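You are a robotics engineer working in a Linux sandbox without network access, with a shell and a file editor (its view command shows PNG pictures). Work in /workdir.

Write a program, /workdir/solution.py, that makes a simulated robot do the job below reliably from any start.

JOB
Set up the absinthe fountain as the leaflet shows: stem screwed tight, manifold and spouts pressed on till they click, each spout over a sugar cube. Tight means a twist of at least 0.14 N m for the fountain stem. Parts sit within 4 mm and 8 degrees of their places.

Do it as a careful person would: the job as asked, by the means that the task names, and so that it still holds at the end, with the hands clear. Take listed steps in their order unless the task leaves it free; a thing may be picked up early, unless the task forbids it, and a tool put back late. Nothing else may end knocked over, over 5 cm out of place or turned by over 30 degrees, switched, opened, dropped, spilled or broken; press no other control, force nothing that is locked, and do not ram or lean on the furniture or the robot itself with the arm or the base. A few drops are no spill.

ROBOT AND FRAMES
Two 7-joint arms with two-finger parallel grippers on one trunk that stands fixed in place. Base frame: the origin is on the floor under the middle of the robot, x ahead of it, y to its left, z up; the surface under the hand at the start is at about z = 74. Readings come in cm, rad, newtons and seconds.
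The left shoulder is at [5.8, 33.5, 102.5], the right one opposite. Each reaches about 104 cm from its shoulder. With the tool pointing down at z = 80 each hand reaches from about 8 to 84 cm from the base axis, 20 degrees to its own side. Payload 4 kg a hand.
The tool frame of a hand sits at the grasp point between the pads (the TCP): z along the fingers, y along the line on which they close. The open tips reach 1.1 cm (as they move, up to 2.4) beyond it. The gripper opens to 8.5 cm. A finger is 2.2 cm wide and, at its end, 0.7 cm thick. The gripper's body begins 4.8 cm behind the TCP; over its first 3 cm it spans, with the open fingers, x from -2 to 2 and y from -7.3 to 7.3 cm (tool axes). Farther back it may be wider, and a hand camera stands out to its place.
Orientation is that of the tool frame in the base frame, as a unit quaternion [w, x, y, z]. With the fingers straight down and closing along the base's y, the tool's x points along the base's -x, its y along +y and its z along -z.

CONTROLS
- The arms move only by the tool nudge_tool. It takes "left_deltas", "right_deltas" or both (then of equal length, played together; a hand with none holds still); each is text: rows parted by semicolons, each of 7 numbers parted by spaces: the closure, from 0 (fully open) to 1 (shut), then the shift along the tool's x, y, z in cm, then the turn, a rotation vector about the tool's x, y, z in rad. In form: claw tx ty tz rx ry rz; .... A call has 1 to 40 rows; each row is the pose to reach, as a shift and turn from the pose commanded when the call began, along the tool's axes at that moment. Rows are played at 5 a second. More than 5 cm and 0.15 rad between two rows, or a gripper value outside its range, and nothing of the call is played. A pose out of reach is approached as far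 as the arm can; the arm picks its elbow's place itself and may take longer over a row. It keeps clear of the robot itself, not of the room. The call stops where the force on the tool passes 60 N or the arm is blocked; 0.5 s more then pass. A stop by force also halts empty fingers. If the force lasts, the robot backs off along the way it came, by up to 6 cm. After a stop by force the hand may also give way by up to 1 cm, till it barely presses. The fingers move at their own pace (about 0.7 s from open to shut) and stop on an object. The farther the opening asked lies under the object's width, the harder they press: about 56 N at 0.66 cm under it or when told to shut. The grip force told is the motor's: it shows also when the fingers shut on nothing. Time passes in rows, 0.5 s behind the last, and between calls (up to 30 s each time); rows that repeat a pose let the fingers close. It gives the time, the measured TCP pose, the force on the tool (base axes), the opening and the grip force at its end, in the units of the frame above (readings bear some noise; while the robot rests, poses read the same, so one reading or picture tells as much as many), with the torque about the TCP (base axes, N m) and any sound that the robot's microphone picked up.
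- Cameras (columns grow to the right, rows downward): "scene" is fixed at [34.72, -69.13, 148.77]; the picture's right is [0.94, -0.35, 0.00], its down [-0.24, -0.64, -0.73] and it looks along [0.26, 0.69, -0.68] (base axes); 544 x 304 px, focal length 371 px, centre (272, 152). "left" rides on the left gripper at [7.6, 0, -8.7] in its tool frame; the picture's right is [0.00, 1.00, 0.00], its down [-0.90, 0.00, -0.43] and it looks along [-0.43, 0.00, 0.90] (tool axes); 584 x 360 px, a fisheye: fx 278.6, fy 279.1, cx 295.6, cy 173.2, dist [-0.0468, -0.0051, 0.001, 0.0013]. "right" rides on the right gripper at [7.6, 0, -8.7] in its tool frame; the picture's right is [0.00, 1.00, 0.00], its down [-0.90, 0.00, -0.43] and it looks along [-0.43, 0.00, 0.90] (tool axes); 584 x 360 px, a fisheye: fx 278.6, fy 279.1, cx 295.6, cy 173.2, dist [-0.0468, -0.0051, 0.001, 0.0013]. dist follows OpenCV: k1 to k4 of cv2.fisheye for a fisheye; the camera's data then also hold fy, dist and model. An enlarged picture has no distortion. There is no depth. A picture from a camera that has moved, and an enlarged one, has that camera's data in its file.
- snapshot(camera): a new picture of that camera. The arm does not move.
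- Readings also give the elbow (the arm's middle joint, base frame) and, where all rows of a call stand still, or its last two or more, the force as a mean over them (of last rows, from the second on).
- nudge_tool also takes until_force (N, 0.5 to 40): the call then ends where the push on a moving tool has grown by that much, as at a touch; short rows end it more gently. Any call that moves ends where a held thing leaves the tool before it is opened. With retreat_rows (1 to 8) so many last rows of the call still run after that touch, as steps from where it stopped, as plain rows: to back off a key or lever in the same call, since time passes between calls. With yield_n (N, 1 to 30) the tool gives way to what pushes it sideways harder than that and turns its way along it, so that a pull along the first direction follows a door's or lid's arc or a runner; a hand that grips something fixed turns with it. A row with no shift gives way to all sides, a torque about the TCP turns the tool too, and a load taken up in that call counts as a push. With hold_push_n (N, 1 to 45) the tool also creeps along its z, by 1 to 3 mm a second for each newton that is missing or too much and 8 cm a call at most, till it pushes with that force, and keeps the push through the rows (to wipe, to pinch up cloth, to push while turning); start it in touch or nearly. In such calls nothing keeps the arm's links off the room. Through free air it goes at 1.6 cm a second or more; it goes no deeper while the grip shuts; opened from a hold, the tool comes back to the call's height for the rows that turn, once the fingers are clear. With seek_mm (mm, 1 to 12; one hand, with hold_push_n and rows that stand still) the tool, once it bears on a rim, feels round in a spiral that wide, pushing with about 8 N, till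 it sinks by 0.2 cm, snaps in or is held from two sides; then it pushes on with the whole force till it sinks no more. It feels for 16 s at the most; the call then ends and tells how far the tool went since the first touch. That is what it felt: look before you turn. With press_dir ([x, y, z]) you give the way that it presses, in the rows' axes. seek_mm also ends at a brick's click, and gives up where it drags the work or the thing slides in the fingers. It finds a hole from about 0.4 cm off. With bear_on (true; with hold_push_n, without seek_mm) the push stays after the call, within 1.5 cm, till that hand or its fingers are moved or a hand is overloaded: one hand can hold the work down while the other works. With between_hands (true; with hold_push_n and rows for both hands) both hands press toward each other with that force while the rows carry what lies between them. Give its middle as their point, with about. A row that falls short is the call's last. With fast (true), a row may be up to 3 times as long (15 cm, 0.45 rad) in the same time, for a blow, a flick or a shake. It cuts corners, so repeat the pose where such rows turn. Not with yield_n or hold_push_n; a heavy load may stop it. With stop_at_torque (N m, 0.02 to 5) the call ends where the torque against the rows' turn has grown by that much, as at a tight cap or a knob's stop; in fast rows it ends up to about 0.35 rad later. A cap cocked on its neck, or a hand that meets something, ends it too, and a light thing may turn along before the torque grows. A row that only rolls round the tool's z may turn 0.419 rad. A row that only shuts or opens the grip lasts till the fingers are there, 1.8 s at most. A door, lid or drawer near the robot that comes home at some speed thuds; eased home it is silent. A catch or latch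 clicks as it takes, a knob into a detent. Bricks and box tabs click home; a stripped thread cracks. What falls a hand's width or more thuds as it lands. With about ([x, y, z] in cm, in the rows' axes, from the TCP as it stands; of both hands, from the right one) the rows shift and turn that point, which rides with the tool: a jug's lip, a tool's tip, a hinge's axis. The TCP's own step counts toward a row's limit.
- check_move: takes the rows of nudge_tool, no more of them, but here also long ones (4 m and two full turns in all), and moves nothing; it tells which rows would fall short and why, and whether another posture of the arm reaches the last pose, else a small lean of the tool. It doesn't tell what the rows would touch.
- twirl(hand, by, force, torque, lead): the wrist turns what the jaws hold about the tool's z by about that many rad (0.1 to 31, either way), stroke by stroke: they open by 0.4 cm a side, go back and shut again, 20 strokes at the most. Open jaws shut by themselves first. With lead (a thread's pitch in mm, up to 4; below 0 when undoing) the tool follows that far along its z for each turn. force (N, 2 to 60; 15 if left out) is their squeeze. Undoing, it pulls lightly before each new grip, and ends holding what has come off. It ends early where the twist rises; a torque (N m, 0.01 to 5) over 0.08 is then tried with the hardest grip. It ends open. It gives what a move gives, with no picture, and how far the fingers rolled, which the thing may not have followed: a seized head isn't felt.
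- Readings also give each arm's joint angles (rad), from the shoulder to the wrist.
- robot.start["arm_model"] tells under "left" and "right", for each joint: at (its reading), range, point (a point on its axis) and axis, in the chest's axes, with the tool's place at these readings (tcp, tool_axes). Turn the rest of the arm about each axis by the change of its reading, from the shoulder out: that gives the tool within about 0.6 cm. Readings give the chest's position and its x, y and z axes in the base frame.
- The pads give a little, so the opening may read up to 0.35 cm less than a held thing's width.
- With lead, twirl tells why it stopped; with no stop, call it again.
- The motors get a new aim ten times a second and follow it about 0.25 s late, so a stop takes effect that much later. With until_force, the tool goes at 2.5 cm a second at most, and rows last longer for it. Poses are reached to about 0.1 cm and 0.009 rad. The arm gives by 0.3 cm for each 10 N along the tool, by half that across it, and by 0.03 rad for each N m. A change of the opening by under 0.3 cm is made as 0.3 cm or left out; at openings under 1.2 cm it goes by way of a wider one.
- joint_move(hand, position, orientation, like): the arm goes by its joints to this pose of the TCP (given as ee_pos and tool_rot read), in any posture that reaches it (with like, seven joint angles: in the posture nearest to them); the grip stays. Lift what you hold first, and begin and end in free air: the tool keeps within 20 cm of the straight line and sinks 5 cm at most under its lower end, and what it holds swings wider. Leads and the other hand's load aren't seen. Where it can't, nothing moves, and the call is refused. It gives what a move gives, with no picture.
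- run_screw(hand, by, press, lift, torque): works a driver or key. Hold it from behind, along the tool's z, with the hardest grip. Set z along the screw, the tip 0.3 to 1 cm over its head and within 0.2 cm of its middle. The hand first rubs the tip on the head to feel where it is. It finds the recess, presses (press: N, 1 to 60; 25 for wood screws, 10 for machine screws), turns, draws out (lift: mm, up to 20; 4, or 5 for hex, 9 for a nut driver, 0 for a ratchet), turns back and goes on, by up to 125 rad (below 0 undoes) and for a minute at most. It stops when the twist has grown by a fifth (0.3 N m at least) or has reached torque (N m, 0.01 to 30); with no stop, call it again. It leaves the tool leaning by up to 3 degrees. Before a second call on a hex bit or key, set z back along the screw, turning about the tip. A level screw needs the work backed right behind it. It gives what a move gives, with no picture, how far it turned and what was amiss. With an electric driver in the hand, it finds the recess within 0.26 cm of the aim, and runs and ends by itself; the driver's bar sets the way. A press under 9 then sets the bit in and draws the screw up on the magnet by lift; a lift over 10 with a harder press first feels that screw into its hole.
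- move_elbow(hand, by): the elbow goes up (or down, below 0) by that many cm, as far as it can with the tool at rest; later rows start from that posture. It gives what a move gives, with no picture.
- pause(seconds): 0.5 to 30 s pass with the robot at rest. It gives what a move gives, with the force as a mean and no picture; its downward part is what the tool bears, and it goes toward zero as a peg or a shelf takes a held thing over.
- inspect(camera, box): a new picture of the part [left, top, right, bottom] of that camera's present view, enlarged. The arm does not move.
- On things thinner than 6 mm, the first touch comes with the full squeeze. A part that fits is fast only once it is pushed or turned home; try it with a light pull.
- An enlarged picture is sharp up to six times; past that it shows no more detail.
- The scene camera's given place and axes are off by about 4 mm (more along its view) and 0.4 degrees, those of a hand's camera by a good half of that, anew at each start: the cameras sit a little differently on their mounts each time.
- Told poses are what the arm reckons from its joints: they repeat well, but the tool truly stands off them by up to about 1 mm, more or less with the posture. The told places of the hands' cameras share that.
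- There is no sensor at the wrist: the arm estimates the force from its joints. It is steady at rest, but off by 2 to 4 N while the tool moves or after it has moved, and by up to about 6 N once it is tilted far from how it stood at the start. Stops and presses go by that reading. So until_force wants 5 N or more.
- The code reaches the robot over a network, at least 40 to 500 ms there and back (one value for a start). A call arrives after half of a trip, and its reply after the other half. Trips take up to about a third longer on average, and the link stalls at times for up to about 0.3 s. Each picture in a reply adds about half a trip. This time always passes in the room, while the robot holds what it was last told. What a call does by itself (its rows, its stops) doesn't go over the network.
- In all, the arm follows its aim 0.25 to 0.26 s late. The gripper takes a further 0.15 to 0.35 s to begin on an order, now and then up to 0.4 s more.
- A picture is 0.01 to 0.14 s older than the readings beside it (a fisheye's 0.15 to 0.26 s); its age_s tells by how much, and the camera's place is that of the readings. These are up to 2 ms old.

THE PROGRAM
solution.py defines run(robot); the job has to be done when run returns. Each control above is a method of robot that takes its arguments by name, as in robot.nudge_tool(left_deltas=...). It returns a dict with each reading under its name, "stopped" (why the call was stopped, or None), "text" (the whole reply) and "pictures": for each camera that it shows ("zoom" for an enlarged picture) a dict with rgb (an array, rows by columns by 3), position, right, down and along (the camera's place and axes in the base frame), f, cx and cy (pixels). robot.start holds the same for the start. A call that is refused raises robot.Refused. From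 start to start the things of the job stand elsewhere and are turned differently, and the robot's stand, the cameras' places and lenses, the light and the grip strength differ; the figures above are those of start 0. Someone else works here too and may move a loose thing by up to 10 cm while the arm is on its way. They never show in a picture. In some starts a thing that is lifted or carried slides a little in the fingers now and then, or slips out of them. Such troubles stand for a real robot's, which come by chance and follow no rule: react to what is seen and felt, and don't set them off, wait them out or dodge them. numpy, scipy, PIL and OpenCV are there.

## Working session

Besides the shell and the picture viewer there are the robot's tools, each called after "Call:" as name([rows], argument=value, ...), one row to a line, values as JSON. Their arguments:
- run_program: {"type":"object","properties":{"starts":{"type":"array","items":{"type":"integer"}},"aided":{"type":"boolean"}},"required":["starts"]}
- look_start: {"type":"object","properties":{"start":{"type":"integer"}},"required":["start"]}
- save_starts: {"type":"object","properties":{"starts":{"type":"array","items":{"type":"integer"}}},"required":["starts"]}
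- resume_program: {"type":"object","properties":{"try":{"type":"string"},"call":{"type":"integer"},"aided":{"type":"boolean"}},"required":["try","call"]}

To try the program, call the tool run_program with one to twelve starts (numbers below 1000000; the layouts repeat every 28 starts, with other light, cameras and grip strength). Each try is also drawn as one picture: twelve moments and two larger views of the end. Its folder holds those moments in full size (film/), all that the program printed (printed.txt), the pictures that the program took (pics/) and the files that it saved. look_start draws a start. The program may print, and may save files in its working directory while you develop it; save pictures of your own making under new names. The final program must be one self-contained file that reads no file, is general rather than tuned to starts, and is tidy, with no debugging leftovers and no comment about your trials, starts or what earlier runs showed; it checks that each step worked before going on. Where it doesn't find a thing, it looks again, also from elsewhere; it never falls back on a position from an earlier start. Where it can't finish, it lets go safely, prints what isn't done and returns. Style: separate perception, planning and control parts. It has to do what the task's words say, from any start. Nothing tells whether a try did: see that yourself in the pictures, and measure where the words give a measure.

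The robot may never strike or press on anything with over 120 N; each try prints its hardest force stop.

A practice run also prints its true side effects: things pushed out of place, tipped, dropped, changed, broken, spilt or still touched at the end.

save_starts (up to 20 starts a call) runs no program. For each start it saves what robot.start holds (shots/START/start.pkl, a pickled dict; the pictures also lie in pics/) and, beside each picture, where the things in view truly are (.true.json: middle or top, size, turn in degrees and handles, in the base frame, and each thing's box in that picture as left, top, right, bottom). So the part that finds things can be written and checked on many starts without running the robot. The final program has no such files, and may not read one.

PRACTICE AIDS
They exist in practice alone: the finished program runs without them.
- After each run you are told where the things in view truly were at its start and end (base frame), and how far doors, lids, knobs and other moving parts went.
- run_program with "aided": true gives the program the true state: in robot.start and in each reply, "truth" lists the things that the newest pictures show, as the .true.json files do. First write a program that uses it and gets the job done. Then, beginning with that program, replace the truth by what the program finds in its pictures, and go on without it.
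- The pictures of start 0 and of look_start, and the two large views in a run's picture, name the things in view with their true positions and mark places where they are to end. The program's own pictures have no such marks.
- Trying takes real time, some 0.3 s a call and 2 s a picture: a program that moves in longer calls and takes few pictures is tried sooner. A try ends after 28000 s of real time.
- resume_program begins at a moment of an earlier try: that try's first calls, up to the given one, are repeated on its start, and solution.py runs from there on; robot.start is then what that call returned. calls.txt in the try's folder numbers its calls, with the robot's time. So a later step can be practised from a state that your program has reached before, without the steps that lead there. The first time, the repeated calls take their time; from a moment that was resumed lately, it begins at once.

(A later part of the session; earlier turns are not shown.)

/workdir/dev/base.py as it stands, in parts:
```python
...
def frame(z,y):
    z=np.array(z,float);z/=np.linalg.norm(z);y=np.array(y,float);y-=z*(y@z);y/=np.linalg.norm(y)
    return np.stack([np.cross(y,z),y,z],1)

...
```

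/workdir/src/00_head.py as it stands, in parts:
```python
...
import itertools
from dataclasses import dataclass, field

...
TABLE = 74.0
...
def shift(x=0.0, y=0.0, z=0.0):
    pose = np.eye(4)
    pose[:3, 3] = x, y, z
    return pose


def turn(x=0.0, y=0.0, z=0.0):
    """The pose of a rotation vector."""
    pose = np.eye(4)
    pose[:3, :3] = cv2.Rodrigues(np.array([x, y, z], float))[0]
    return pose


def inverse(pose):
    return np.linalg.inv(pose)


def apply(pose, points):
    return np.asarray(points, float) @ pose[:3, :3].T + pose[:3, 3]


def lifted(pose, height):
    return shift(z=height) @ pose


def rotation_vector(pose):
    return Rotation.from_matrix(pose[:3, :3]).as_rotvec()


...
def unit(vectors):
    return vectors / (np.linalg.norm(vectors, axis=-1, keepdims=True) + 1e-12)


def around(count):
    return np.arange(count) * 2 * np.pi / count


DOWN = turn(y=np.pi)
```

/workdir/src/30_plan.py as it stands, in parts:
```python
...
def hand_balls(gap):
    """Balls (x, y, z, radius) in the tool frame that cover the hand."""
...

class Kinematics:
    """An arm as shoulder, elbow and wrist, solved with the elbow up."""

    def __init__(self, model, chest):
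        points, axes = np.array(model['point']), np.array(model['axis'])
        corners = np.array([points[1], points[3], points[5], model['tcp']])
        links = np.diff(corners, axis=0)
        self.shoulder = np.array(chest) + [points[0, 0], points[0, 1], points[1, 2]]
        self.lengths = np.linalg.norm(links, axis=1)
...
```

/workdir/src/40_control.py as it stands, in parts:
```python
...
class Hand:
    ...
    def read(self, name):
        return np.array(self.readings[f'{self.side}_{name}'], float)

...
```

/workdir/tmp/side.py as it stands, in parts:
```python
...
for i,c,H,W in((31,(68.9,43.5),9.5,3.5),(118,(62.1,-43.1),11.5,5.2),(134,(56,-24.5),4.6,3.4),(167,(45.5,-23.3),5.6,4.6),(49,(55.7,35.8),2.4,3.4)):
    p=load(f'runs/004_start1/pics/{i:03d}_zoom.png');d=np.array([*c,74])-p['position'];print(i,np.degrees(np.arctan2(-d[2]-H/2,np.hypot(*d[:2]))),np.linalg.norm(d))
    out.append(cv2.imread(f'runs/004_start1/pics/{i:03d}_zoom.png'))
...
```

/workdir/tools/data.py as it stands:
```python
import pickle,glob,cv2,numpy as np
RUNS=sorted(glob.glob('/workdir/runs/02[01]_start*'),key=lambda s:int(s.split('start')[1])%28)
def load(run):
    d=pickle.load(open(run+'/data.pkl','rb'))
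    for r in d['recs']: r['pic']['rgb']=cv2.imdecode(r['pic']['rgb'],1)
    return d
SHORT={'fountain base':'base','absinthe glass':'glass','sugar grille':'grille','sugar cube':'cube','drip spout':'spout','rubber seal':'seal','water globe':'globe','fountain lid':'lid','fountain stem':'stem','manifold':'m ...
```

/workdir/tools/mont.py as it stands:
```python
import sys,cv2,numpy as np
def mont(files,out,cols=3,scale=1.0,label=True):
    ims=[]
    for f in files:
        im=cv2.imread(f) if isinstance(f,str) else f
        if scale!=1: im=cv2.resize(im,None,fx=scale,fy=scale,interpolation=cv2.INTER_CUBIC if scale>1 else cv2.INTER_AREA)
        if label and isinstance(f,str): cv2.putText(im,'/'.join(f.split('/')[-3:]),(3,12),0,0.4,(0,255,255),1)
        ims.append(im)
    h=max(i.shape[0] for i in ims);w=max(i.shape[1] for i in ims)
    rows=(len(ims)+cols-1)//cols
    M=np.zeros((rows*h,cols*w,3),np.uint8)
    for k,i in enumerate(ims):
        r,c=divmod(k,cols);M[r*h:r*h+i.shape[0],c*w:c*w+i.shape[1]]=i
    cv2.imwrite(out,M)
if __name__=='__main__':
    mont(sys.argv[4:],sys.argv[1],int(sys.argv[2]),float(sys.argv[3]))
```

View /workdir/tmp/m.png

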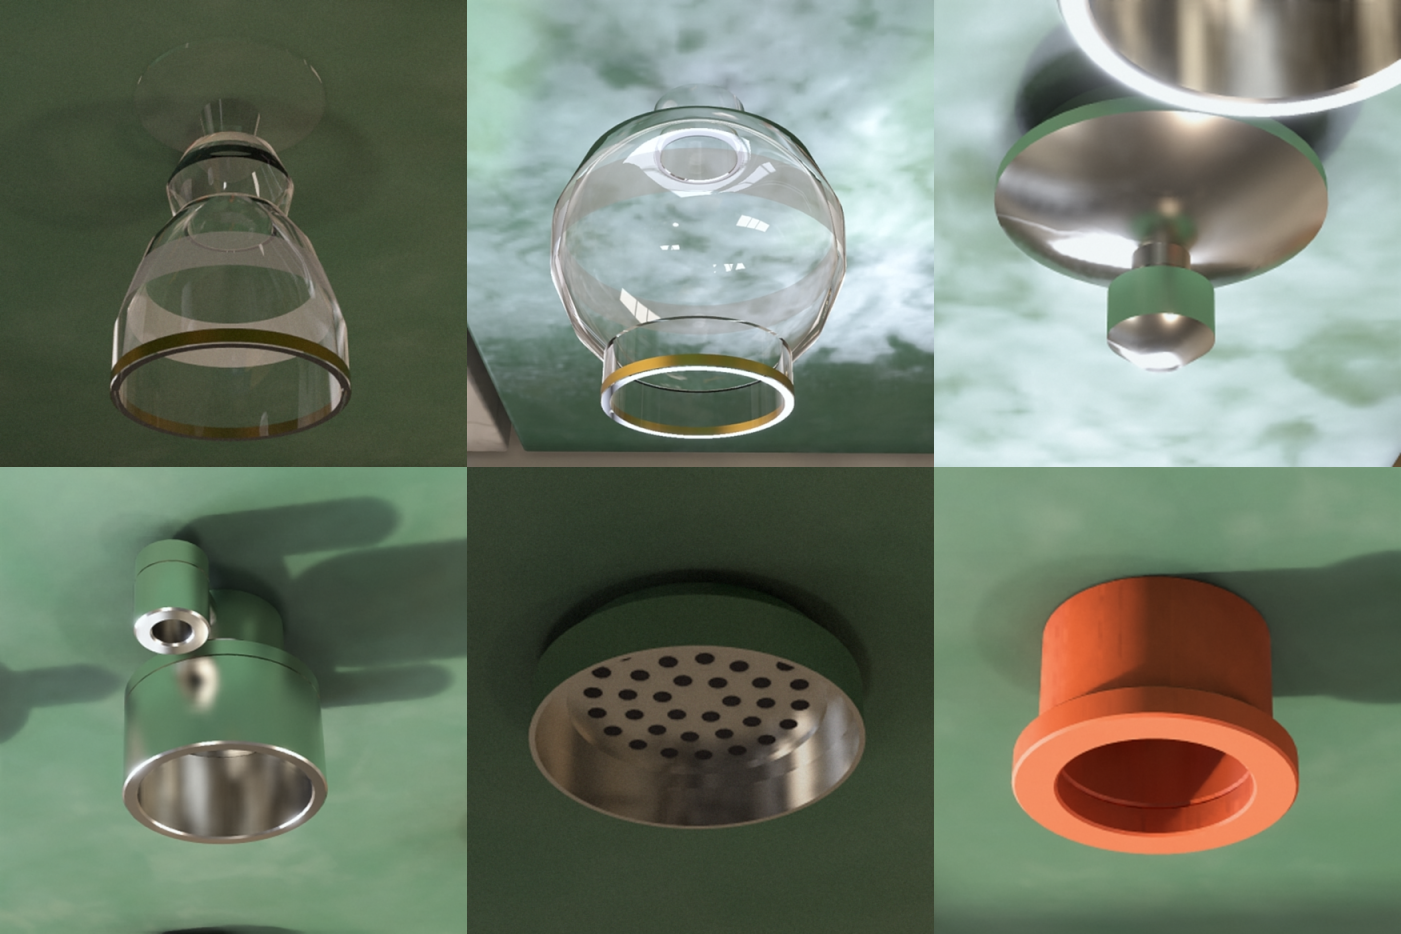

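```bash
cd /workdir; cat > src/10_shapes.py <<'E'
# ------------------------------------------------------------------- shapes

def spread_along(corners, spacing):
    """Points along a polyline, with its direction at each."""
    points, directions = [], []
    for a, b in zip(corners[:-1], corners[1:]):
        count = max(1, round(np.linalg.norm(b - a) / spacing))
        points.append(a + np.outer((np.arange(count) + 0.5) / count, b - a))
        directions.append(np.tile(unit(b - a), (count, 1)))
    return np.vstack(points), np.vstack(directions)


def circle(radius, z, spacing):
    """Points on a level circle, with their outward directions."""
    angles = around(max(8, round(2 * np.pi * radius / spacing)))
    outward = np.c_[np.cos(angles), np.sin(angles), 0 * angles]
    return radius * outward + [0, 0, z], outward


def within(polygon, x, y):
    inside = np.zeros(x.shape, bool)
    for (x0, y0), (x1, y1) in zip(polygon, np.roll(polygon, -1, axis=0)):
        if y0 != y1:
            inside ^= ((y0 > y) != (y1 > y)) & (x < x0 + (y - y0) * (x1 - x0) / (y1 - y0))
    return inside


class Lathe:
    """A solid of revolution; its profile (r, z) runs up the outside and down the inside."""

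    def __init__(self, profile, colour, frame=np.eye(4)):
        self.profile, self.colour, self.frame = np.array(profile, float), colour, frame

    def contains(self, points):
        return within(self.profile, np.hypot(points[..., 0], points[..., 1]), points[..., 2])

    def skin(self, spacing):
        """Points of the surface and their normals."""
        rings = []
        for (r, z), (dr, dz) in zip(*spread_along(self.profile, spacing)):
            points, outward = circle(r, z, spacing)
            rings.append((points, dz * outward - [0, 0, dr]))
        return [np.vstack(column) for column in zip(*rings)]

    def edges(self, eye, spacing):
        """Creases and outline as seen from `eye`: points, tangents and normals."""
        found = []
        sides = unit(np.diff(self.profile, axis=0))
        for (r, z), before, after in zip(self.profile[1:], sides, sides[1:]):
            if before @ after < 0.8:
                points, outward = circle(r, z, spacing)
                dr, dz = unit(before + after)
                found.append((points, np.cross(UP, outward), dz * outward - [0, 0, dr]))
        places, sides = spread_along(self.profile, spacing)
        (r, z), (dr, dz) = places.T, sides.T
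        cosine = (r + dr * (eye[2] - z) / np.maximum(dz, 1e-6)) / (np.hypot(*eye[:2]) + 1e-6)
        grazed = (np.abs(cosine) < 1) & (dz > 0.2)
        for sign in (-1, 1):
            angle = np.arctan2(eye[1], eye[0]) + sign * np.arccos(np.clip(cosine, -1, 1))
            outward = np.c_[np.cos(angle), np.sin(angle), 0 * angle]
            points = r[:, None] * outward + np.outer(z, UP)
            normals = dz[:, None] * outward - np.outer(dr, UP)
            found.append((points[grazed], unit(np.cross(normals, eye - points))[grazed], normals[grazed]))
        return [np.vstack(column) for column in zip(*found)]


class Prism:
    """An upright prism; its outline (x, y) runs anticlockwise."""

    def __init__(self, outline, bottom, top, colour, frame=np.eye(4)):
        self.outline, self.bottom, self.top = np.array(outline, float), bottom, top
        self.colour, self.frame = colour, frame
        self.loop = np.c_[np.vstack([self.outline, self.outline[:1]]), np.zeros(len(outline) + 1)]

    def contains(self, points):
        x, y, z = np.moveaxis(points, -1, 0)
        return within(self.outline, x, y) & (z > self.bottom) & (z < self.top)

    def skin(self, spacing):
        low, high = self.outline.min(axis=0), self.outline.max(axis=0)
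        x, y = np.meshgrid(*[spread_along(np.array([[a], [b]]), spacing)[0] for a, b in zip(low, high)])
        face = np.c_[x.ravel(), y.ravel(), 0 * x.ravel()][within(self.outline, x, y).ravel()]
        found = [(face + z * UP, 0 * face + side * UP) for z, side in ((self.bottom, -1), (self.top, 1))]
        wall, along = spread_along(self.loop, spacing)
        for z in spread_along(np.array([[self.bottom], [self.top]]), spacing)[0]:
            found.append((wall + z * UP, np.cross(along, UP)))
        return [np.vstack(column) for column in zip(*found)]

    def edges(self, eye, spacing):
        wall, along = spread_along(self.loop, spacing)
        found = [(wall + z * UP, along, unit(np.cross(along, UP) + side * UP))
                 for z, side in ((self.bottom, -1), (self.top, 1))]
        sides = unit(np.diff(self.loop, axis=0))
        for corner, before, after in zip(self.loop, np.roll(sides, 1, axis=0), sides):
            if before @ after < 0.5:
                points, up = spread_along(corner + np.outer([self.bottom, self.top], UP), spacing)
                found.append((points, up, np.cross(unit(before + after), up)))
        return [np.vstack(column) for column in zip(*found)]


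def rod(radius, bottom, top, colour, frame=np.eye(4)):
    return Lathe([(0, bottom), (radius, bottom), (radius, top), (0, top)], colour, frame)


def pipe(start, end, radius, colour):
    way = np.subtract(end, start)
    slant = np.arctan2(way[0], way[2])
    return Lathe([(radius, 0), (radius, np.linalg.norm(way))], colour, shift(*start) @ turn(y=slant))


def rectangle(length, width, corner=0.0):
    if not corner:
        return np.array([(1, -1), (1, 1), (-1, 1), (-1, -1)]) * [length / 2, width / 2]
    return [(x + corner * np.cos(angle), y + corner * np.sin(angle))
            for k, (x, y) in enumerate(rectangle(length - 2 * corner, width - 2 * corner))
            for angle in (k - 1 + np.linspace(0, 1, 6)) * np.pi / 2]


class Kind:
    """The shape that things of one kind share.

    `rests` are the poses in which such a thing stays put at the origin of a level
    surface, the usual one first; `period` is the turn about its own z after
    which it looks the same (0 for a round thing); `marks` are circles (r, z)
    that show on it besides its edges.
    """

    def __init__(self, name, solids, rests=(np.eye(4),), period=0.0, marks=()):
        self.name, self.solids, self.rests, self.period, self.marks = name, solids, rests, period, marks
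        self.surface = np.vstack([apply(solid.frame, solid.skin(0.6)[0]) for solid in solids])
        low, high = self.surface.min(axis=0), self.surface.max(axis=0)
        self.middle = (low + high) / 2
        self.radius = np.linalg.norm(self.surface - self.middle, axis=1).max()
        self.spacing = 0.08 + 0.03 * self.radius

    def seen(self, points, normals, eye):
        """Which of these points of its own the shape does not hide from `eye`."""
        reach = np.r_[0, np.geomspace(0.08, min(2 * self.radius, 12), 36)]
        rays = (points + 0.05 * normals)[:, None] + unit(eye - points)[:, None] * reach[:, None]
        hidden = np.zeros(len(points), bool)
        for solid in self.solids:
            if solid.colour != 'clear':
                hidden |= solid.contains(apply(inverse(solid.frame), rays)).any(axis=1)
        return ~hidden

    def edges(self, pose, eye):
        """The edges that show from `eye`: points, tangents and weights, in the base frame."""
        eye = apply(inverse(pose), eye)
        found = []
        for solid in self.solids:
            points, tangents, normals = solid.edges(apply(inverse(solid.frame), eye), self.spacing)
            axes = solid.frame[:3, :3].T
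            weights = np.full(len(points), 0.25 if solid.colour == 'clear' else 1.0)
            if solid.colour == 'grey':
                # Metal that does not face upward mirrors the table and hardly shows against it.
                weights = np.interp(normals @ axes @ pose[2, :3], [-0.3, 0.4], [0.25, 1.0])
            found.append(np.c_[apply(solid.frame, points), tangents @ axes, normals @ axes, weights])
        for radius, z in self.marks:
            points, outward = circle(radius, z, self.spacing)
            found.append(np.c_[points, np.cross(UP, outward), 0 * points + UP, np.ones(len(points))])
        found = np.vstack(found)
        found = found[self.seen(found[:, :3], found[:, 6:9], eye)]
        return apply(pose, found[:, :3]), found[:, 3:6] @ pose[:3, :3].T, found[:, 9]

    def patches(self, pose, eye):
        """Points of the faces that show from `eye`, by their colour."""
        eye, found = apply(inverse(pose), eye), {}
        for solid in self.solids:
            if solid.colour != 'clear':
                points, normals = solid.skin(2.5 * self.spacing)
                points, normals = apply(solid.frame, points), normals @ solid.frame[:3, :3].T
                facing = np.sum(normals * unit(eye - points), axis=1) > 0.55
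                if solid.colour == 'grey':
                    facing &= normals @ pose[2, :3] > 0.7
                points = points[facing][self.seen(points[facing], normals[facing], eye)]
                found.setdefault(solid.colour, []).append(apply(pose, points))
        return {colour: np.vstack(points) for colour, points in found.items()}


def lying(height, middle, slope=0.0):
    """The rest of a round thing on its side: the point `middle` of its axis is at `height`."""
    return shift(z=height) @ turn(y=np.pi / 2 + slope) @ shift(z=-middle)


RING_OFFSET, SOCKET_OFFSET, SOCKET_TOP, VALVE_OFFSET = 9.7, 3.4, 2.7, 3.72

BASE = Kind('base', [
    Prism(rectangle(28, 9.6, 3.0), 0, 1.2, 'grey'),
    Lathe([(2.85, 1.2), (2.85, 1.45), (2.3, 1.7), (1.4, 1.8), (0, 1.8)], 'grey'),
    rod(0.45, 1.8, 3.0, 'gold'),
    *[Lathe([(3.05, 1.2), (3.05, 1.7), (2.7, 1.7), (2.7, 1.2)], 'grey', shift(x=side * RING_OFFSET))
      for side in (-1, 1)]], period=np.pi)
STEM = Kind('stem', [
    Lathe([(0, 0), (1.8, 0), (1.8, 1.4), (1.1, 2.2), (0.9, 3.0), (1.3, 4.2), (1.3, 6.5), (0.85, 7.5),
           (0.8, 9.8), (1.38, 10.7), (1.38, 11.2), (0, 11.2)], 'grey'),
    rod(0.6, 11.2, 12.4, 'gold')], rests=[lying(1.58, 6.2, 0.042), np.eye(4)])
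GLASS = Kind('glass', [
    Lathe([(0, 0), (2.6, 0), (2.6, 0.25), (0.8, 0.4), (0.7, 1.4), (1.4, 2.2), (1.65, 3.2), (1.2, 4.0),
           (2.0, 5.2), (2.54, 6.9), (2.8, 8.4), (2.8, 8.8)], 'clear')],
    rests=[np.eye(4), lying(2.7, 4.4, -0.023)],
    marks=[(2.8, 8.8), (2.6, 8.8), (2.2, 5.8), (2.54, 6.9)])
GRILLE = Kind('grille', [
    Lathe([(0, 0), (2.45, 0), (2.45, 0.7), (2.85, 0.7), (2.85, 1.7), (2.75, 1.7), (2.6, 1.0), (2.3, 0.7),
           (0, 0.7)], 'grey')], rests=[np.eye(4), shift(z=1.7) @ DOWN])
CUBE = Kind('cube', [Prism(rectangle(1.6, 1.6), 0, 1.6, 'white')], period=np.pi / 2)
MANIFOLD = Kind('manifold', [
    Lathe([(0, 0), (1.15, 0), (1.15, 1.8), (2.4, 1.8), (2.4, 5.0), (2.04, 5.0), (2.04, 2.7), (0, 2.7)], 'grey'),
    *[Lathe([(0, 0.4), (0.85, 0.4), (0.85, SOCKET_TOP), (0.47, SOCKET_TOP), (0.47, 1.0), (0, 1.0)], 'grey',
            shift(x=side * SOCKET_OFFSET)) for side in (-1, 1)]], period=np.pi)
SPOUT = Kind('spout', [
    rod(0.4, -1.5, 0, 'gold'), rod(0.7, 0, 1.3, 'gold'), rod(0.75, 0, 1.4, 'gold', shift(x=VALVE_OFFSET)),
    Prism(rectangle(1.6, 1.0), 1.45, 2.45, 'gold', shift(x=VALVE_OFFSET)),
    *[pipe(a, b, 0.35, 'gold') for a, b in itertools.pairwise(
        [(0.7, 0, 0.65), (5.6, 0, 0.65), (6.1, 0, 0.52), (6.47, 0, 0.15), (6.6, 0, -0.35), (6.6, 0, -1.2)])]],
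    rests=[shift(z=0.75) @ turn(x=side * np.pi / 2) @ shift(-3.125, 0, -0.475) for side in (1, -1)],
    period=2 * np.pi)
SEAL = Kind('seal', [
    Lathe([(1.5, 0), (1.9, 0), (1.9, 2.5), (2.4, 2.5), (2.4, 3.0), (1.66, 3.0), (1.55, 2.4), (1.5, 0)], 'red')],
    rests=[np.eye(4), lying(2.2, 1.5, -0.197), shift(z=3.0) @ DOWN])
GLOBE = Kind('globe', [
    Lathe([(0, 0), (1.4, 0), (1.4, 2.1), (3.0, 2.6), (4.2, 3.8), (4.7, 5.5), (4.4, 7.4), (3.5, 8.9),
           (2.8, 9.45), (2.8, 11.0)], 'clear')],
    marks=[(2.8, 11.0), (2.54, 11.0), (2.8, 9.45)])
LID = Kind('lid', [
    Lathe([(0, 0), (2.4, 0), (2.4, 0.8), (2.9, 0.8), (2.9, 1.1), (1.8, 1.7), (0.45, 2.1), (0.45, 2.8),
           (0.9, 2.8), (0.9, 3.7), (0.5, 4.0), (0, 4.1)], 'grey')])
BLOCK = Kind('block', [
    Prism(rectangle(15, 4.4), 0, 2.0, 'wood', shift(y=1.2)),
    *[Prism(rectangle(1.8, 2.4), 0, 1.6, 'wood', shift(side * 5.5, -2.2)) for side in (-1, 1)]],
    period=2 * np.pi)
LEAFLET = Kind('leaflet', [
    Prism(rectangle(42, 29.7), -0.3, 0, 'grey', shift(y=-9.65) @ turn(x=1.1) @ shift(y=14.85))], period=2 * np.pi)


@dataclass(eq=False)
class Thing:
    kind: Kind
    pose: np.ndarray
    fitted: bool = False

    @property
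    def middle(self):
        return apply(self.pose, self.kind.middle)

    def surface(self):
        return apply(self.pose, self.kind.surface)


E
sed -i 's/^DOWN = turn(y=np.pi)/UP = np.array([0.0, 0.0, 1.0])\nDOWN = turn(y=np.pi)/' src/00_head.py
cat > src/20_see.py <<'E'
# --------------------------------------------------------------- perception

COLOURS = ('grey', 'gold', 'red', 'wood', 'white', 'green')
COLOUR_SHARE = 0.35


def ramp(value, zero, one):
    return np.clip((value - zero) / (one - zero), 0, 1)


def colour_maps(rgb):
    """How well each pixel fits each of COLOURS."""
    rgb = cv2.GaussianBlur(rgb.astype(np.float32), (0, 0), 0.7)
    red, green, blue = np.moveaxis(np.log(rgb + 12), -1, 0)
    warm, greenish = red - green, 2 * green - red - blue
    grey = ramp(greenish, 0.25, 0.12) * ramp(warm, 0.24, 0.16) * ramp(warm, -0.14, -0.05)
    maps = {'grey': grey,
            'gold': ramp(greenish, 0.1, 0.25) * ramp(warm, -0.05, 0.05),
            'red': ramp(greenish, -0.08, -0.2) * ramp(warm, 0.25, 0.4),
            'wood': ramp(greenish, 0.15, 0.06) * ramp(warm, 0.1, 0.17) * ramp(warm, 0.5, 0.4),
            'white': grey * ramp(warm, 0.18, 0.1) * ramp(rgb[..., 1], 110, 190),
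            'green': ramp(greenish, 0.1, 0.2) * ramp(warm, 0.0, -0.06)}
    return [maps[colour] for colour in COLOURS]


def edge_map(rgb, valid, blur):
    """Thin edges as their strength times the cosine and sine of twice their direction."""
    roots = np.sqrt(rgb.astype(np.float32) + 10)
    roots = cv2.GaussianBlur(2.2 * roots - 1.2 * roots.mean(axis=2, keepdims=True), (0, 0), blur)
    dx, dy = cv2.Sobel(roots, -1, 1, 0) / 8, cv2.Sobel(roots, -1, 0, 1) / 8
    doubled = np.sum(dx * dx - dy * dy + 2j * dx * dy, axis=2)
    size, angle = np.sqrt(np.abs(doubled)), np.angle(doubled) / 2
    rows, columns = np.indices(size.shape, np.float32)
    ridge = valid.copy()
    for side in (-1, 1):
        ridge &= size >= cv2.remap(size, columns + side * np.cos(angle), rows + side * np.sin(angle), cv2.INTER_LINEAR)
    noise = np.median(size[valid]) + 0.01 if valid.any() else 1.0
    strength = np.maximum(size - 1.8 * noise, 0)
    strength *= ridge / (strength + 2.0 * noise) / np.maximum(np.abs(np.cos(angle)), np.abs(np.sin(angle)))
    return -np.dstack([strength * np.cos(2 * angle), strength * np.sin(2 * angle)])


def widen(edges, blur):
    """Edges blurred so that a single one keeps its strength."""
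    return cv2.GaussianBlur(edges, (0, 0), blur) * np.float32(blur * np.sqrt(2 * np.pi))


class Lens:
    """A camera's projection at the place where it stands."""

    def __init__(self, picture, pose):
        self.pose = pose
        self.focal = np.array([picture['f'], picture.get('fy', picture['f'])])
        self.centre = np.array([picture['cx'], picture['cy']])
        self.distortion = picture['dist'] if picture.get('model') == 'fisheye' else None
        self.size = np.array(picture['rgb'].shape[1::-1])

    @property
    def eye(self):
        return self.pose[:3, 3]

    def project(self, points):
        local = (np.asarray(points) - self.eye) @ self.pose[:3, :3]
        if self.distortion is None:
            return self.centre + self.focal * local[..., :2] / np.maximum(local[..., 2:], 1e-3)
        aside = np.linalg.norm(local[..., :2], axis=-1, keepdims=True) + 1e-9
        angle = np.arctan2(aside, local[..., 2:]).clip(max=1.4)
        bent = angle * np.polyval([*self.distortion[::-1], 1], angle ** 2)
        return self.centre + self.focal * local[..., :2] * bent / aside


def told_pose(picture):
    pose = np.eye(4)
    pose[:3] = np.c_[picture['right'], picture['down'], picture['along'], picture['position']]
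    return pose


class View(Lens):
    """A picture of a hand's camera, without the part that the hand itself covers."""

    def __init__(self, picture, tool, mount_error, own_balls):
        super().__init__(picture, tool @ mount_error @ inverse(tool) @ told_pose(picture))
        self.rgb, self.tool = np.asarray(picture['rgb']), tool
        valid = np.zeros(self.rgb.shape[:2], np.uint8)
        valid[3:-3, 3:-3] = 1
        if self.distortion is not None:
            cv2.circle(valid, self.centre.astype(int).tolist(), int(self.focal[0] * 0.97) + 100, 0, 200)
        for *place, radius in own_balls:
            centre = apply(tool, place)
            across = unit(np.cross(centre - self.eye, self.pose[:3, 0]))
            sideways = unit(np.cross(centre - self.eye, across))
            outline = centre + radius * circle(1, 0, 0.4)[0] @ np.array([across, sideways, UP])
            if np.all((outline - self.eye) @ self.pose[:3, 2] > 0.5):
                cv2.fillPoly(valid, [self.project(outline).clip(-9999, 9999).astype(np.int32)], 0)
        self.valid = valid > 0

    @cached_property
    def edges(self):
        return edge_map(self.rgb, self.valid, 1.2 if self.distortion is None else 0.8)

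    @cached_property
    def colours(self):
        return dict(zip(COLOURS, colour_maps(self.rgb)))

    def index(self, pixels):
        """Where these pixels lie in a flattened picture; those outside go to its rim."""
        pixels = (pixels + 0.5).clip(0, self.size - 1).astype(np.int32)
        return pixels[..., 1] * self.size[0] + pixels[..., 0]

    def shows(self, points):
        return self.valid.ravel()[self.index(self.project(points))]


def nudged(pose, pivot, change):
    """A pose shifted along and turned about the axes of the frame `pivot`."""
    return pivot @ shift(*change[:3]) @ turn(*change[3:]) @ inverse(pivot) @ pose


def match(kind, pose, view, pivot, changes):
    """How well a view shows the shape at each of some small changes of a pose, and on how much of it."""
    def pixels(points):
        local = apply(inverse(pivot), points)
        motions = [0 * local + axis for axis in np.eye(3)] + [np.cross(axis, local) for axis in np.eye(3)]
        here = view.project(points)
        rates = np.array([view.project(points + 1e-3 * motion @ pivot[:3, :3].T) - here for motion in motions]) * 1e3
        return here.astype(np.float32) + np.tensordot(changes.astype(np.float32), rates.astype(np.float32), 1)

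    points, tangents, weights = kind.edges(pose, view.eye)
    shown = view.shows(points)
    if shown.sum() < 10:
        return np.zeros(len(changes)), 0.0
    share = weights[shown].sum() / weights.sum()
    points, tangents, weights = points[shown], tangents[shown], weights[shown]
    along = unit(view.project(points + 0.01 * tangents) - view.project(points))
    places = pixels(points)
    scatter = np.sqrt(np.mean(np.sum((places - places.mean(axis=0)) * along[:, ::-1] * [1, -1], axis=2) ** 2))
    found = widen(view.edges, float(np.clip(0.45 * scatter, 1.2, 12))).reshape(-1, 2)[view.index(places)]
    agreement = found[..., 0] * (along[:, 0] ** 2 - along[:, 1] ** 2) + found[..., 1] * 2 * along.prod(axis=1)
    scores = agreement.clip(0, 1) @ weights / weights.sum()
    tints = []
    for colour, points in kind.patches(pose, view.eye).items():
        points = points[view.shows(points)]
        if len(points):
            tints.append(view.colours[colour].ravel()[view.index(pixels(points))].mean(axis=1))
    if tints:
        scores = (1 - COLOUR_SHARE) * scores + COLOUR_SHARE * np.mean(tints, axis=0)
    return scores, share


def judge(kind, pose, views, pivot=np.eye(4), changes=np.zeros((1, 6))):
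    scores, shares = zip(*[match(kind, pose, view, pivot, changes) for view in views])
    return np.array(shares) @ np.array(scores) / max(sum(shares), 0.3)


def fit(kind, pose, views, doubt, pivot=None):
    """The pose near `pose` that the views support best, and its score from 0 to 1.

    `doubt` gives the standard deviations of the shifts along and the turns about the
    axes of `pivot` (upright axes through the thing's middle if left out).  Samples are
    drawn round the best ones so far, on edges that get sharper as they close in.
    """
    pivot = shift(*apply(pose, kind.middle)) if pivot is None else pivot
    doubt = np.array(doubt, float)
    free = np.flatnonzero(doubt)
    random = np.random.default_rng(0)
    mean, covariance = np.zeros(len(free)), np.eye(len(free))
    for _ in range(5 + len(free)):
        samples = random.multivariate_normal(mean, covariance, 120 * len(free))
        change, changes = np.zeros(6), np.zeros((len(samples), 6))
        change[free], changes[:, free] = mean * doubt[free], (samples - mean) * doubt[free]
        scores = judge(kind, nudged(pose, pivot, change), views, pivot, changes) - 0.003 * np.sum(samples ** 2, axis=1)
        best = samples[np.argsort(-scores)[:len(samples) // 12]]
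        mean, covariance = best.mean(axis=0), 1.3 * np.atleast_2d(np.cov(best.T)) + 0.1 * covariance
    change[free] = mean * doubt[free]
    pose = nudged(pose, pivot, change)
    return pose, float(judge(kind, pose, views)[0])


class Overview:
    """Several views laid over each other on level planes, to search a part of the table."""

    CELL, MARGIN, DIRECTIONS = 0.2, 120, 12

    def __init__(self, views, low, high):
        self.views, self.low = views, np.array(low, float)
        self.shape = np.round((np.array(high) - low) / self.CELL).astype(int)
        self.sheets = [self.rectify(view) for view in views]
        self.planes = {}

    def rectify(self, view):
        """A view's weighted edges and colours on the table round the point under the camera."""
        height = view.eye[2] - TABLE
        half = int(1.25 * height / self.CELL)
        y, x = np.meshgrid(*[np.arange(-half, half + 1) * self.CELL] * 2)
        pixels = view.project(view.eye + np.dstack([x, y, 0 * x - height])).astype(np.float32)
        valid = cv2.remap(view.valid.astype(np.uint8), pixels, None, cv2.INTER_NEAREST) > 0
        rgb = cv2.remap(view.rgb, pixels, None, cv2.INTER_LINEAR)
        weight = valid * np.maximum((height ** 2 / (height ** 2 + x * x + y * y)) ** 3 - 0.058, 0)
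        sheet = np.dstack([widen(edge_map(rgb, valid, 0.7), 1.1), *colour_maps(rgb), np.ones(x.shape)])
        return (sheet * weight[..., None]).astype(np.float32)

    def plane(self, level):
        """Edges by direction, and colours, at `level` half-centimetres over the table (0 to 100)."""
        if level not in self.planes:
            total = 0
            for view, sheet in zip(self.views, self.sheets):
                scale = 1 - level / 2 / (view.eye[2] - TABLE)
                x, y = (view.eye[:2] - self.low) / self.CELL + self.MARGIN - scale * (len(sheet) // 2)
                total = total + cv2.warpAffine(sheet, np.array([[scale, 0, y], [0, scale, x]]),
                                               (self.shape + 2 * self.MARGIN)[::-1].tolist())
            cosine, sine, *colours = np.moveaxis(total[..., :-1] / (total[..., -1:] + 0.02), -1, 0)
            layers = [cosine * np.float32(np.cos(angle)) + sine * np.float32(np.sin(angle))
                      for angle in around(self.DIRECTIONS)]
            self.planes[level] = [(100 * layer.clip(0, 1)).astype(np.uint8) for layer in layers + colours]
        return self.planes[level]

    def probes(self, kind, rest):
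        """Points of a resting shape as seen from above, with tangent, colour (-1 at an edge) and weight."""
        pose, eye = lifted(rest, TABLE), np.array([0.1, 0, 500])
        points, tangents, weights = kind.edges(pose, eye)
        patches = {colour: spots for colour, spots in kind.patches(pose, eye).items() if len(spots)}
        groups = [(points, tangents, -1, weights, 1 - COLOUR_SHARE * bool(patches), 130)]
        groups += [(spots, 0 * spots, COLOURS.index(colour), np.ones(len(spots)), COLOUR_SHARE / len(patches), 40)
                   for colour, spots in patches.items()]
        rows = []
        for points, tangents, colour, weights, share, most in groups:
            usable = np.flatnonzero((points[:, 2] < TABLE + 12) & (np.abs(tangents[:, 2]) < 0.95))
            pick = np.random.default_rng(0).permutation(usable)[:most]
            rows.append(np.c_[points[pick], tangents[pick], np.full(len(pick), colour),
                              share * weights[pick] / weights[pick].sum()])
        return np.vstack(rows)

    def candidates(self, kind, rest, count, yaws=None):
        """The best places for a shape at rest, as (score, pose), the best first."""
        if yaws is None:
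            period = kind.period if abs(rest[2, 2]) > 0.99 else 2 * np.pi
            yaws = np.arange(0, period + 1e-6, min(0.2, 0.5 / kind.radius))
        probes = self.probes(kind, rest)
        best, best_yaw = np.zeros(self.shape, np.float32), np.zeros(self.shape)
        for yaw in yaws:
            score = np.zeros(self.shape, np.float32)
            cells = np.round(apply(turn(z=yaw), probes[:, :3])[:, :2] / self.CELL).astype(int) + self.MARGIN
            for (i, j), (_, _, z, dx, dy, _, colour, weight) in zip(cells, probes):
                direction = round((np.pi / 2 - np.arctan2(dy, dx) - yaw) * self.DIRECTIONS / np.pi) % self.DIRECTIONS
                layer = self.plane(round(2 * (z - TABLE)))[direction if colour < 0 else self.DIRECTIONS + int(colour)]
                score += np.float32(weight / 100) * layer[i:i + self.shape[0], j:j + self.shape[1]]
            best_yaw[score > best] = yaw
            best = np.maximum(best, score)
        peaks = np.argwhere((best == ndimage.maximum_filter(best, 13)) & (best > 0.1))
        peaks = sorted(peaks, key=lambda cell: -best[tuple(cell)])[:count]
        return [(float(best[tuple(cell)]), shift(*(self.low + cell * self.CELL), TABLE) @ turn(z=best_yaw[tuple(cell)]) @ rest)
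                for cell in peaks]


E
sed -i 's/^from dataclasses import dataclass, field/from dataclasses import dataclass\nfrom functools import cached_property/' src/00_head.py
python3 - <<'E'
s=open('/workdir/src/30_plan.py').read()
s=s.replace('''class Kinematics:''','''def finger_balls(gap):
    """Those of the hand's balls that its own camera sees."""
    balls = hand_balls(gap)
    return balls[balls[:, 2] > -7]


class Kinematics:''')
open('/workdir/src/30_plan.py','w').write(s)
E
cat > tools/lib.py <<'E'
import sys,time;sys.path[:0]=['/workdir/tools']
from data import *
from mont import mont
for _f in ('00_head','10_shapes','20_see','30_plan'): exec(compile(open(f'/workdir/src/{_f}.py').read(),f'/workdir/src/{_f}.py','exec'))
np.set_printoptions(precision=2,suppress=True,linewidth=200)
KINDS={k.name:k for k in (BASE,STEM,GLASS,GRILLE,CUBE,MANIFOLD,SPOUT,SEAL,GLOBE,LID,BLOCK,LEAFLET)}
def true_pose(t):
    k=KINDS[SHORT[t['name']]];z=76 if k is CUBE else TABLE
    return k,shift(*t['centre'][:2],z)@turn(z=np.radians(t['yaw']))@k.rests[0]
def view_of(r,err=np.eye(4)): return View(r['pic'],r['tool'],err,finger_balls(r['gap']))
def draw(view,kind,pose,im=None,scale=1,col=(0,0,255)):
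    if im is None:
        im=view.rgb[:,:,::-1].copy();im[~view.valid]//=2
        if scale!=1: im=cv2.resize(im,None,fx=scale,fy=scale,interpolation=cv2.INTER_CUBIC)
    P,T,W=kind.edges(pose,view.eye)
    for u,w in zip((view.project(P)+0.5)*scale-0.5,W): cv2.circle(im,(int(u[0]*16),int(u[1]*16)),14,col if w>0.6 else (255,128,0),-1,cv2.LINE_AA,4)
    return im
def doubt_of(k,s=0.35,a=0.08): return [s,s,0,0,0,a if k.period or abs(k.rests[0][2,2])<0.9 else 0]
E
cat > tmp/f1.py <<'E'
exec(open('tools/lib.py').read())
d=load(RUNS[int(sys.argv[1])]);ims=[]
for nm in sys.argv[2].split(','):
    r=[r for r in d['recs'] if r['tag']=='close' and SHORT.get(r['thing']['name'])==nm][0]
    k,T=true_pose(r['thing']);v=view_of(r);t=time.time();P,s=fit(k,T,[v],doubt_of(k))
    print(nm,round(s,2),P[:3,3]-T[:3,3],np.degrees(rotation_vector(P@inverse(T))),round(time.time()-t,2));ims.append(draw(v,k,P))
mont(ims,'tmp/m.png',3,float(sys.argv[3]))
E
python3 tmp/f1.py 3 base,stem,spout,manifold,lid,block,cube,grille,glass 0.9
```

```text
base 0.75 [ 0.23 -0.21  0.  ] [ 0.  0. -0.] 0.21
stem 0.55 [-0.38 -0.04  0.  ] [-0.    0.   -0.68] 0.1
spout 0.49 [ 0.33 -0.03  0.  ] [-0.   -0.   -0.87] 0.18
manifold 0.69 [-0.04  0.11  0.  ] [0.   0.   0.59] 0.15
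lid 0.83 [-0.33  0.03  0.  ] [0. 0. 0.] 0.11
block 0.77 [0.02 0.19 0.  ] [0.   0.   0.35] 0.13
cube 0.75 [-0.02  0.22  0.  ] [0.   0.   0.28] 0.1
grille 0.53 [0.37 0.01 0.  ] [ 0.  0. -0.] 0.11
glass 0.61 [0.39 0.06 0.  ] [ 0.  0. -0.] 0.1
```

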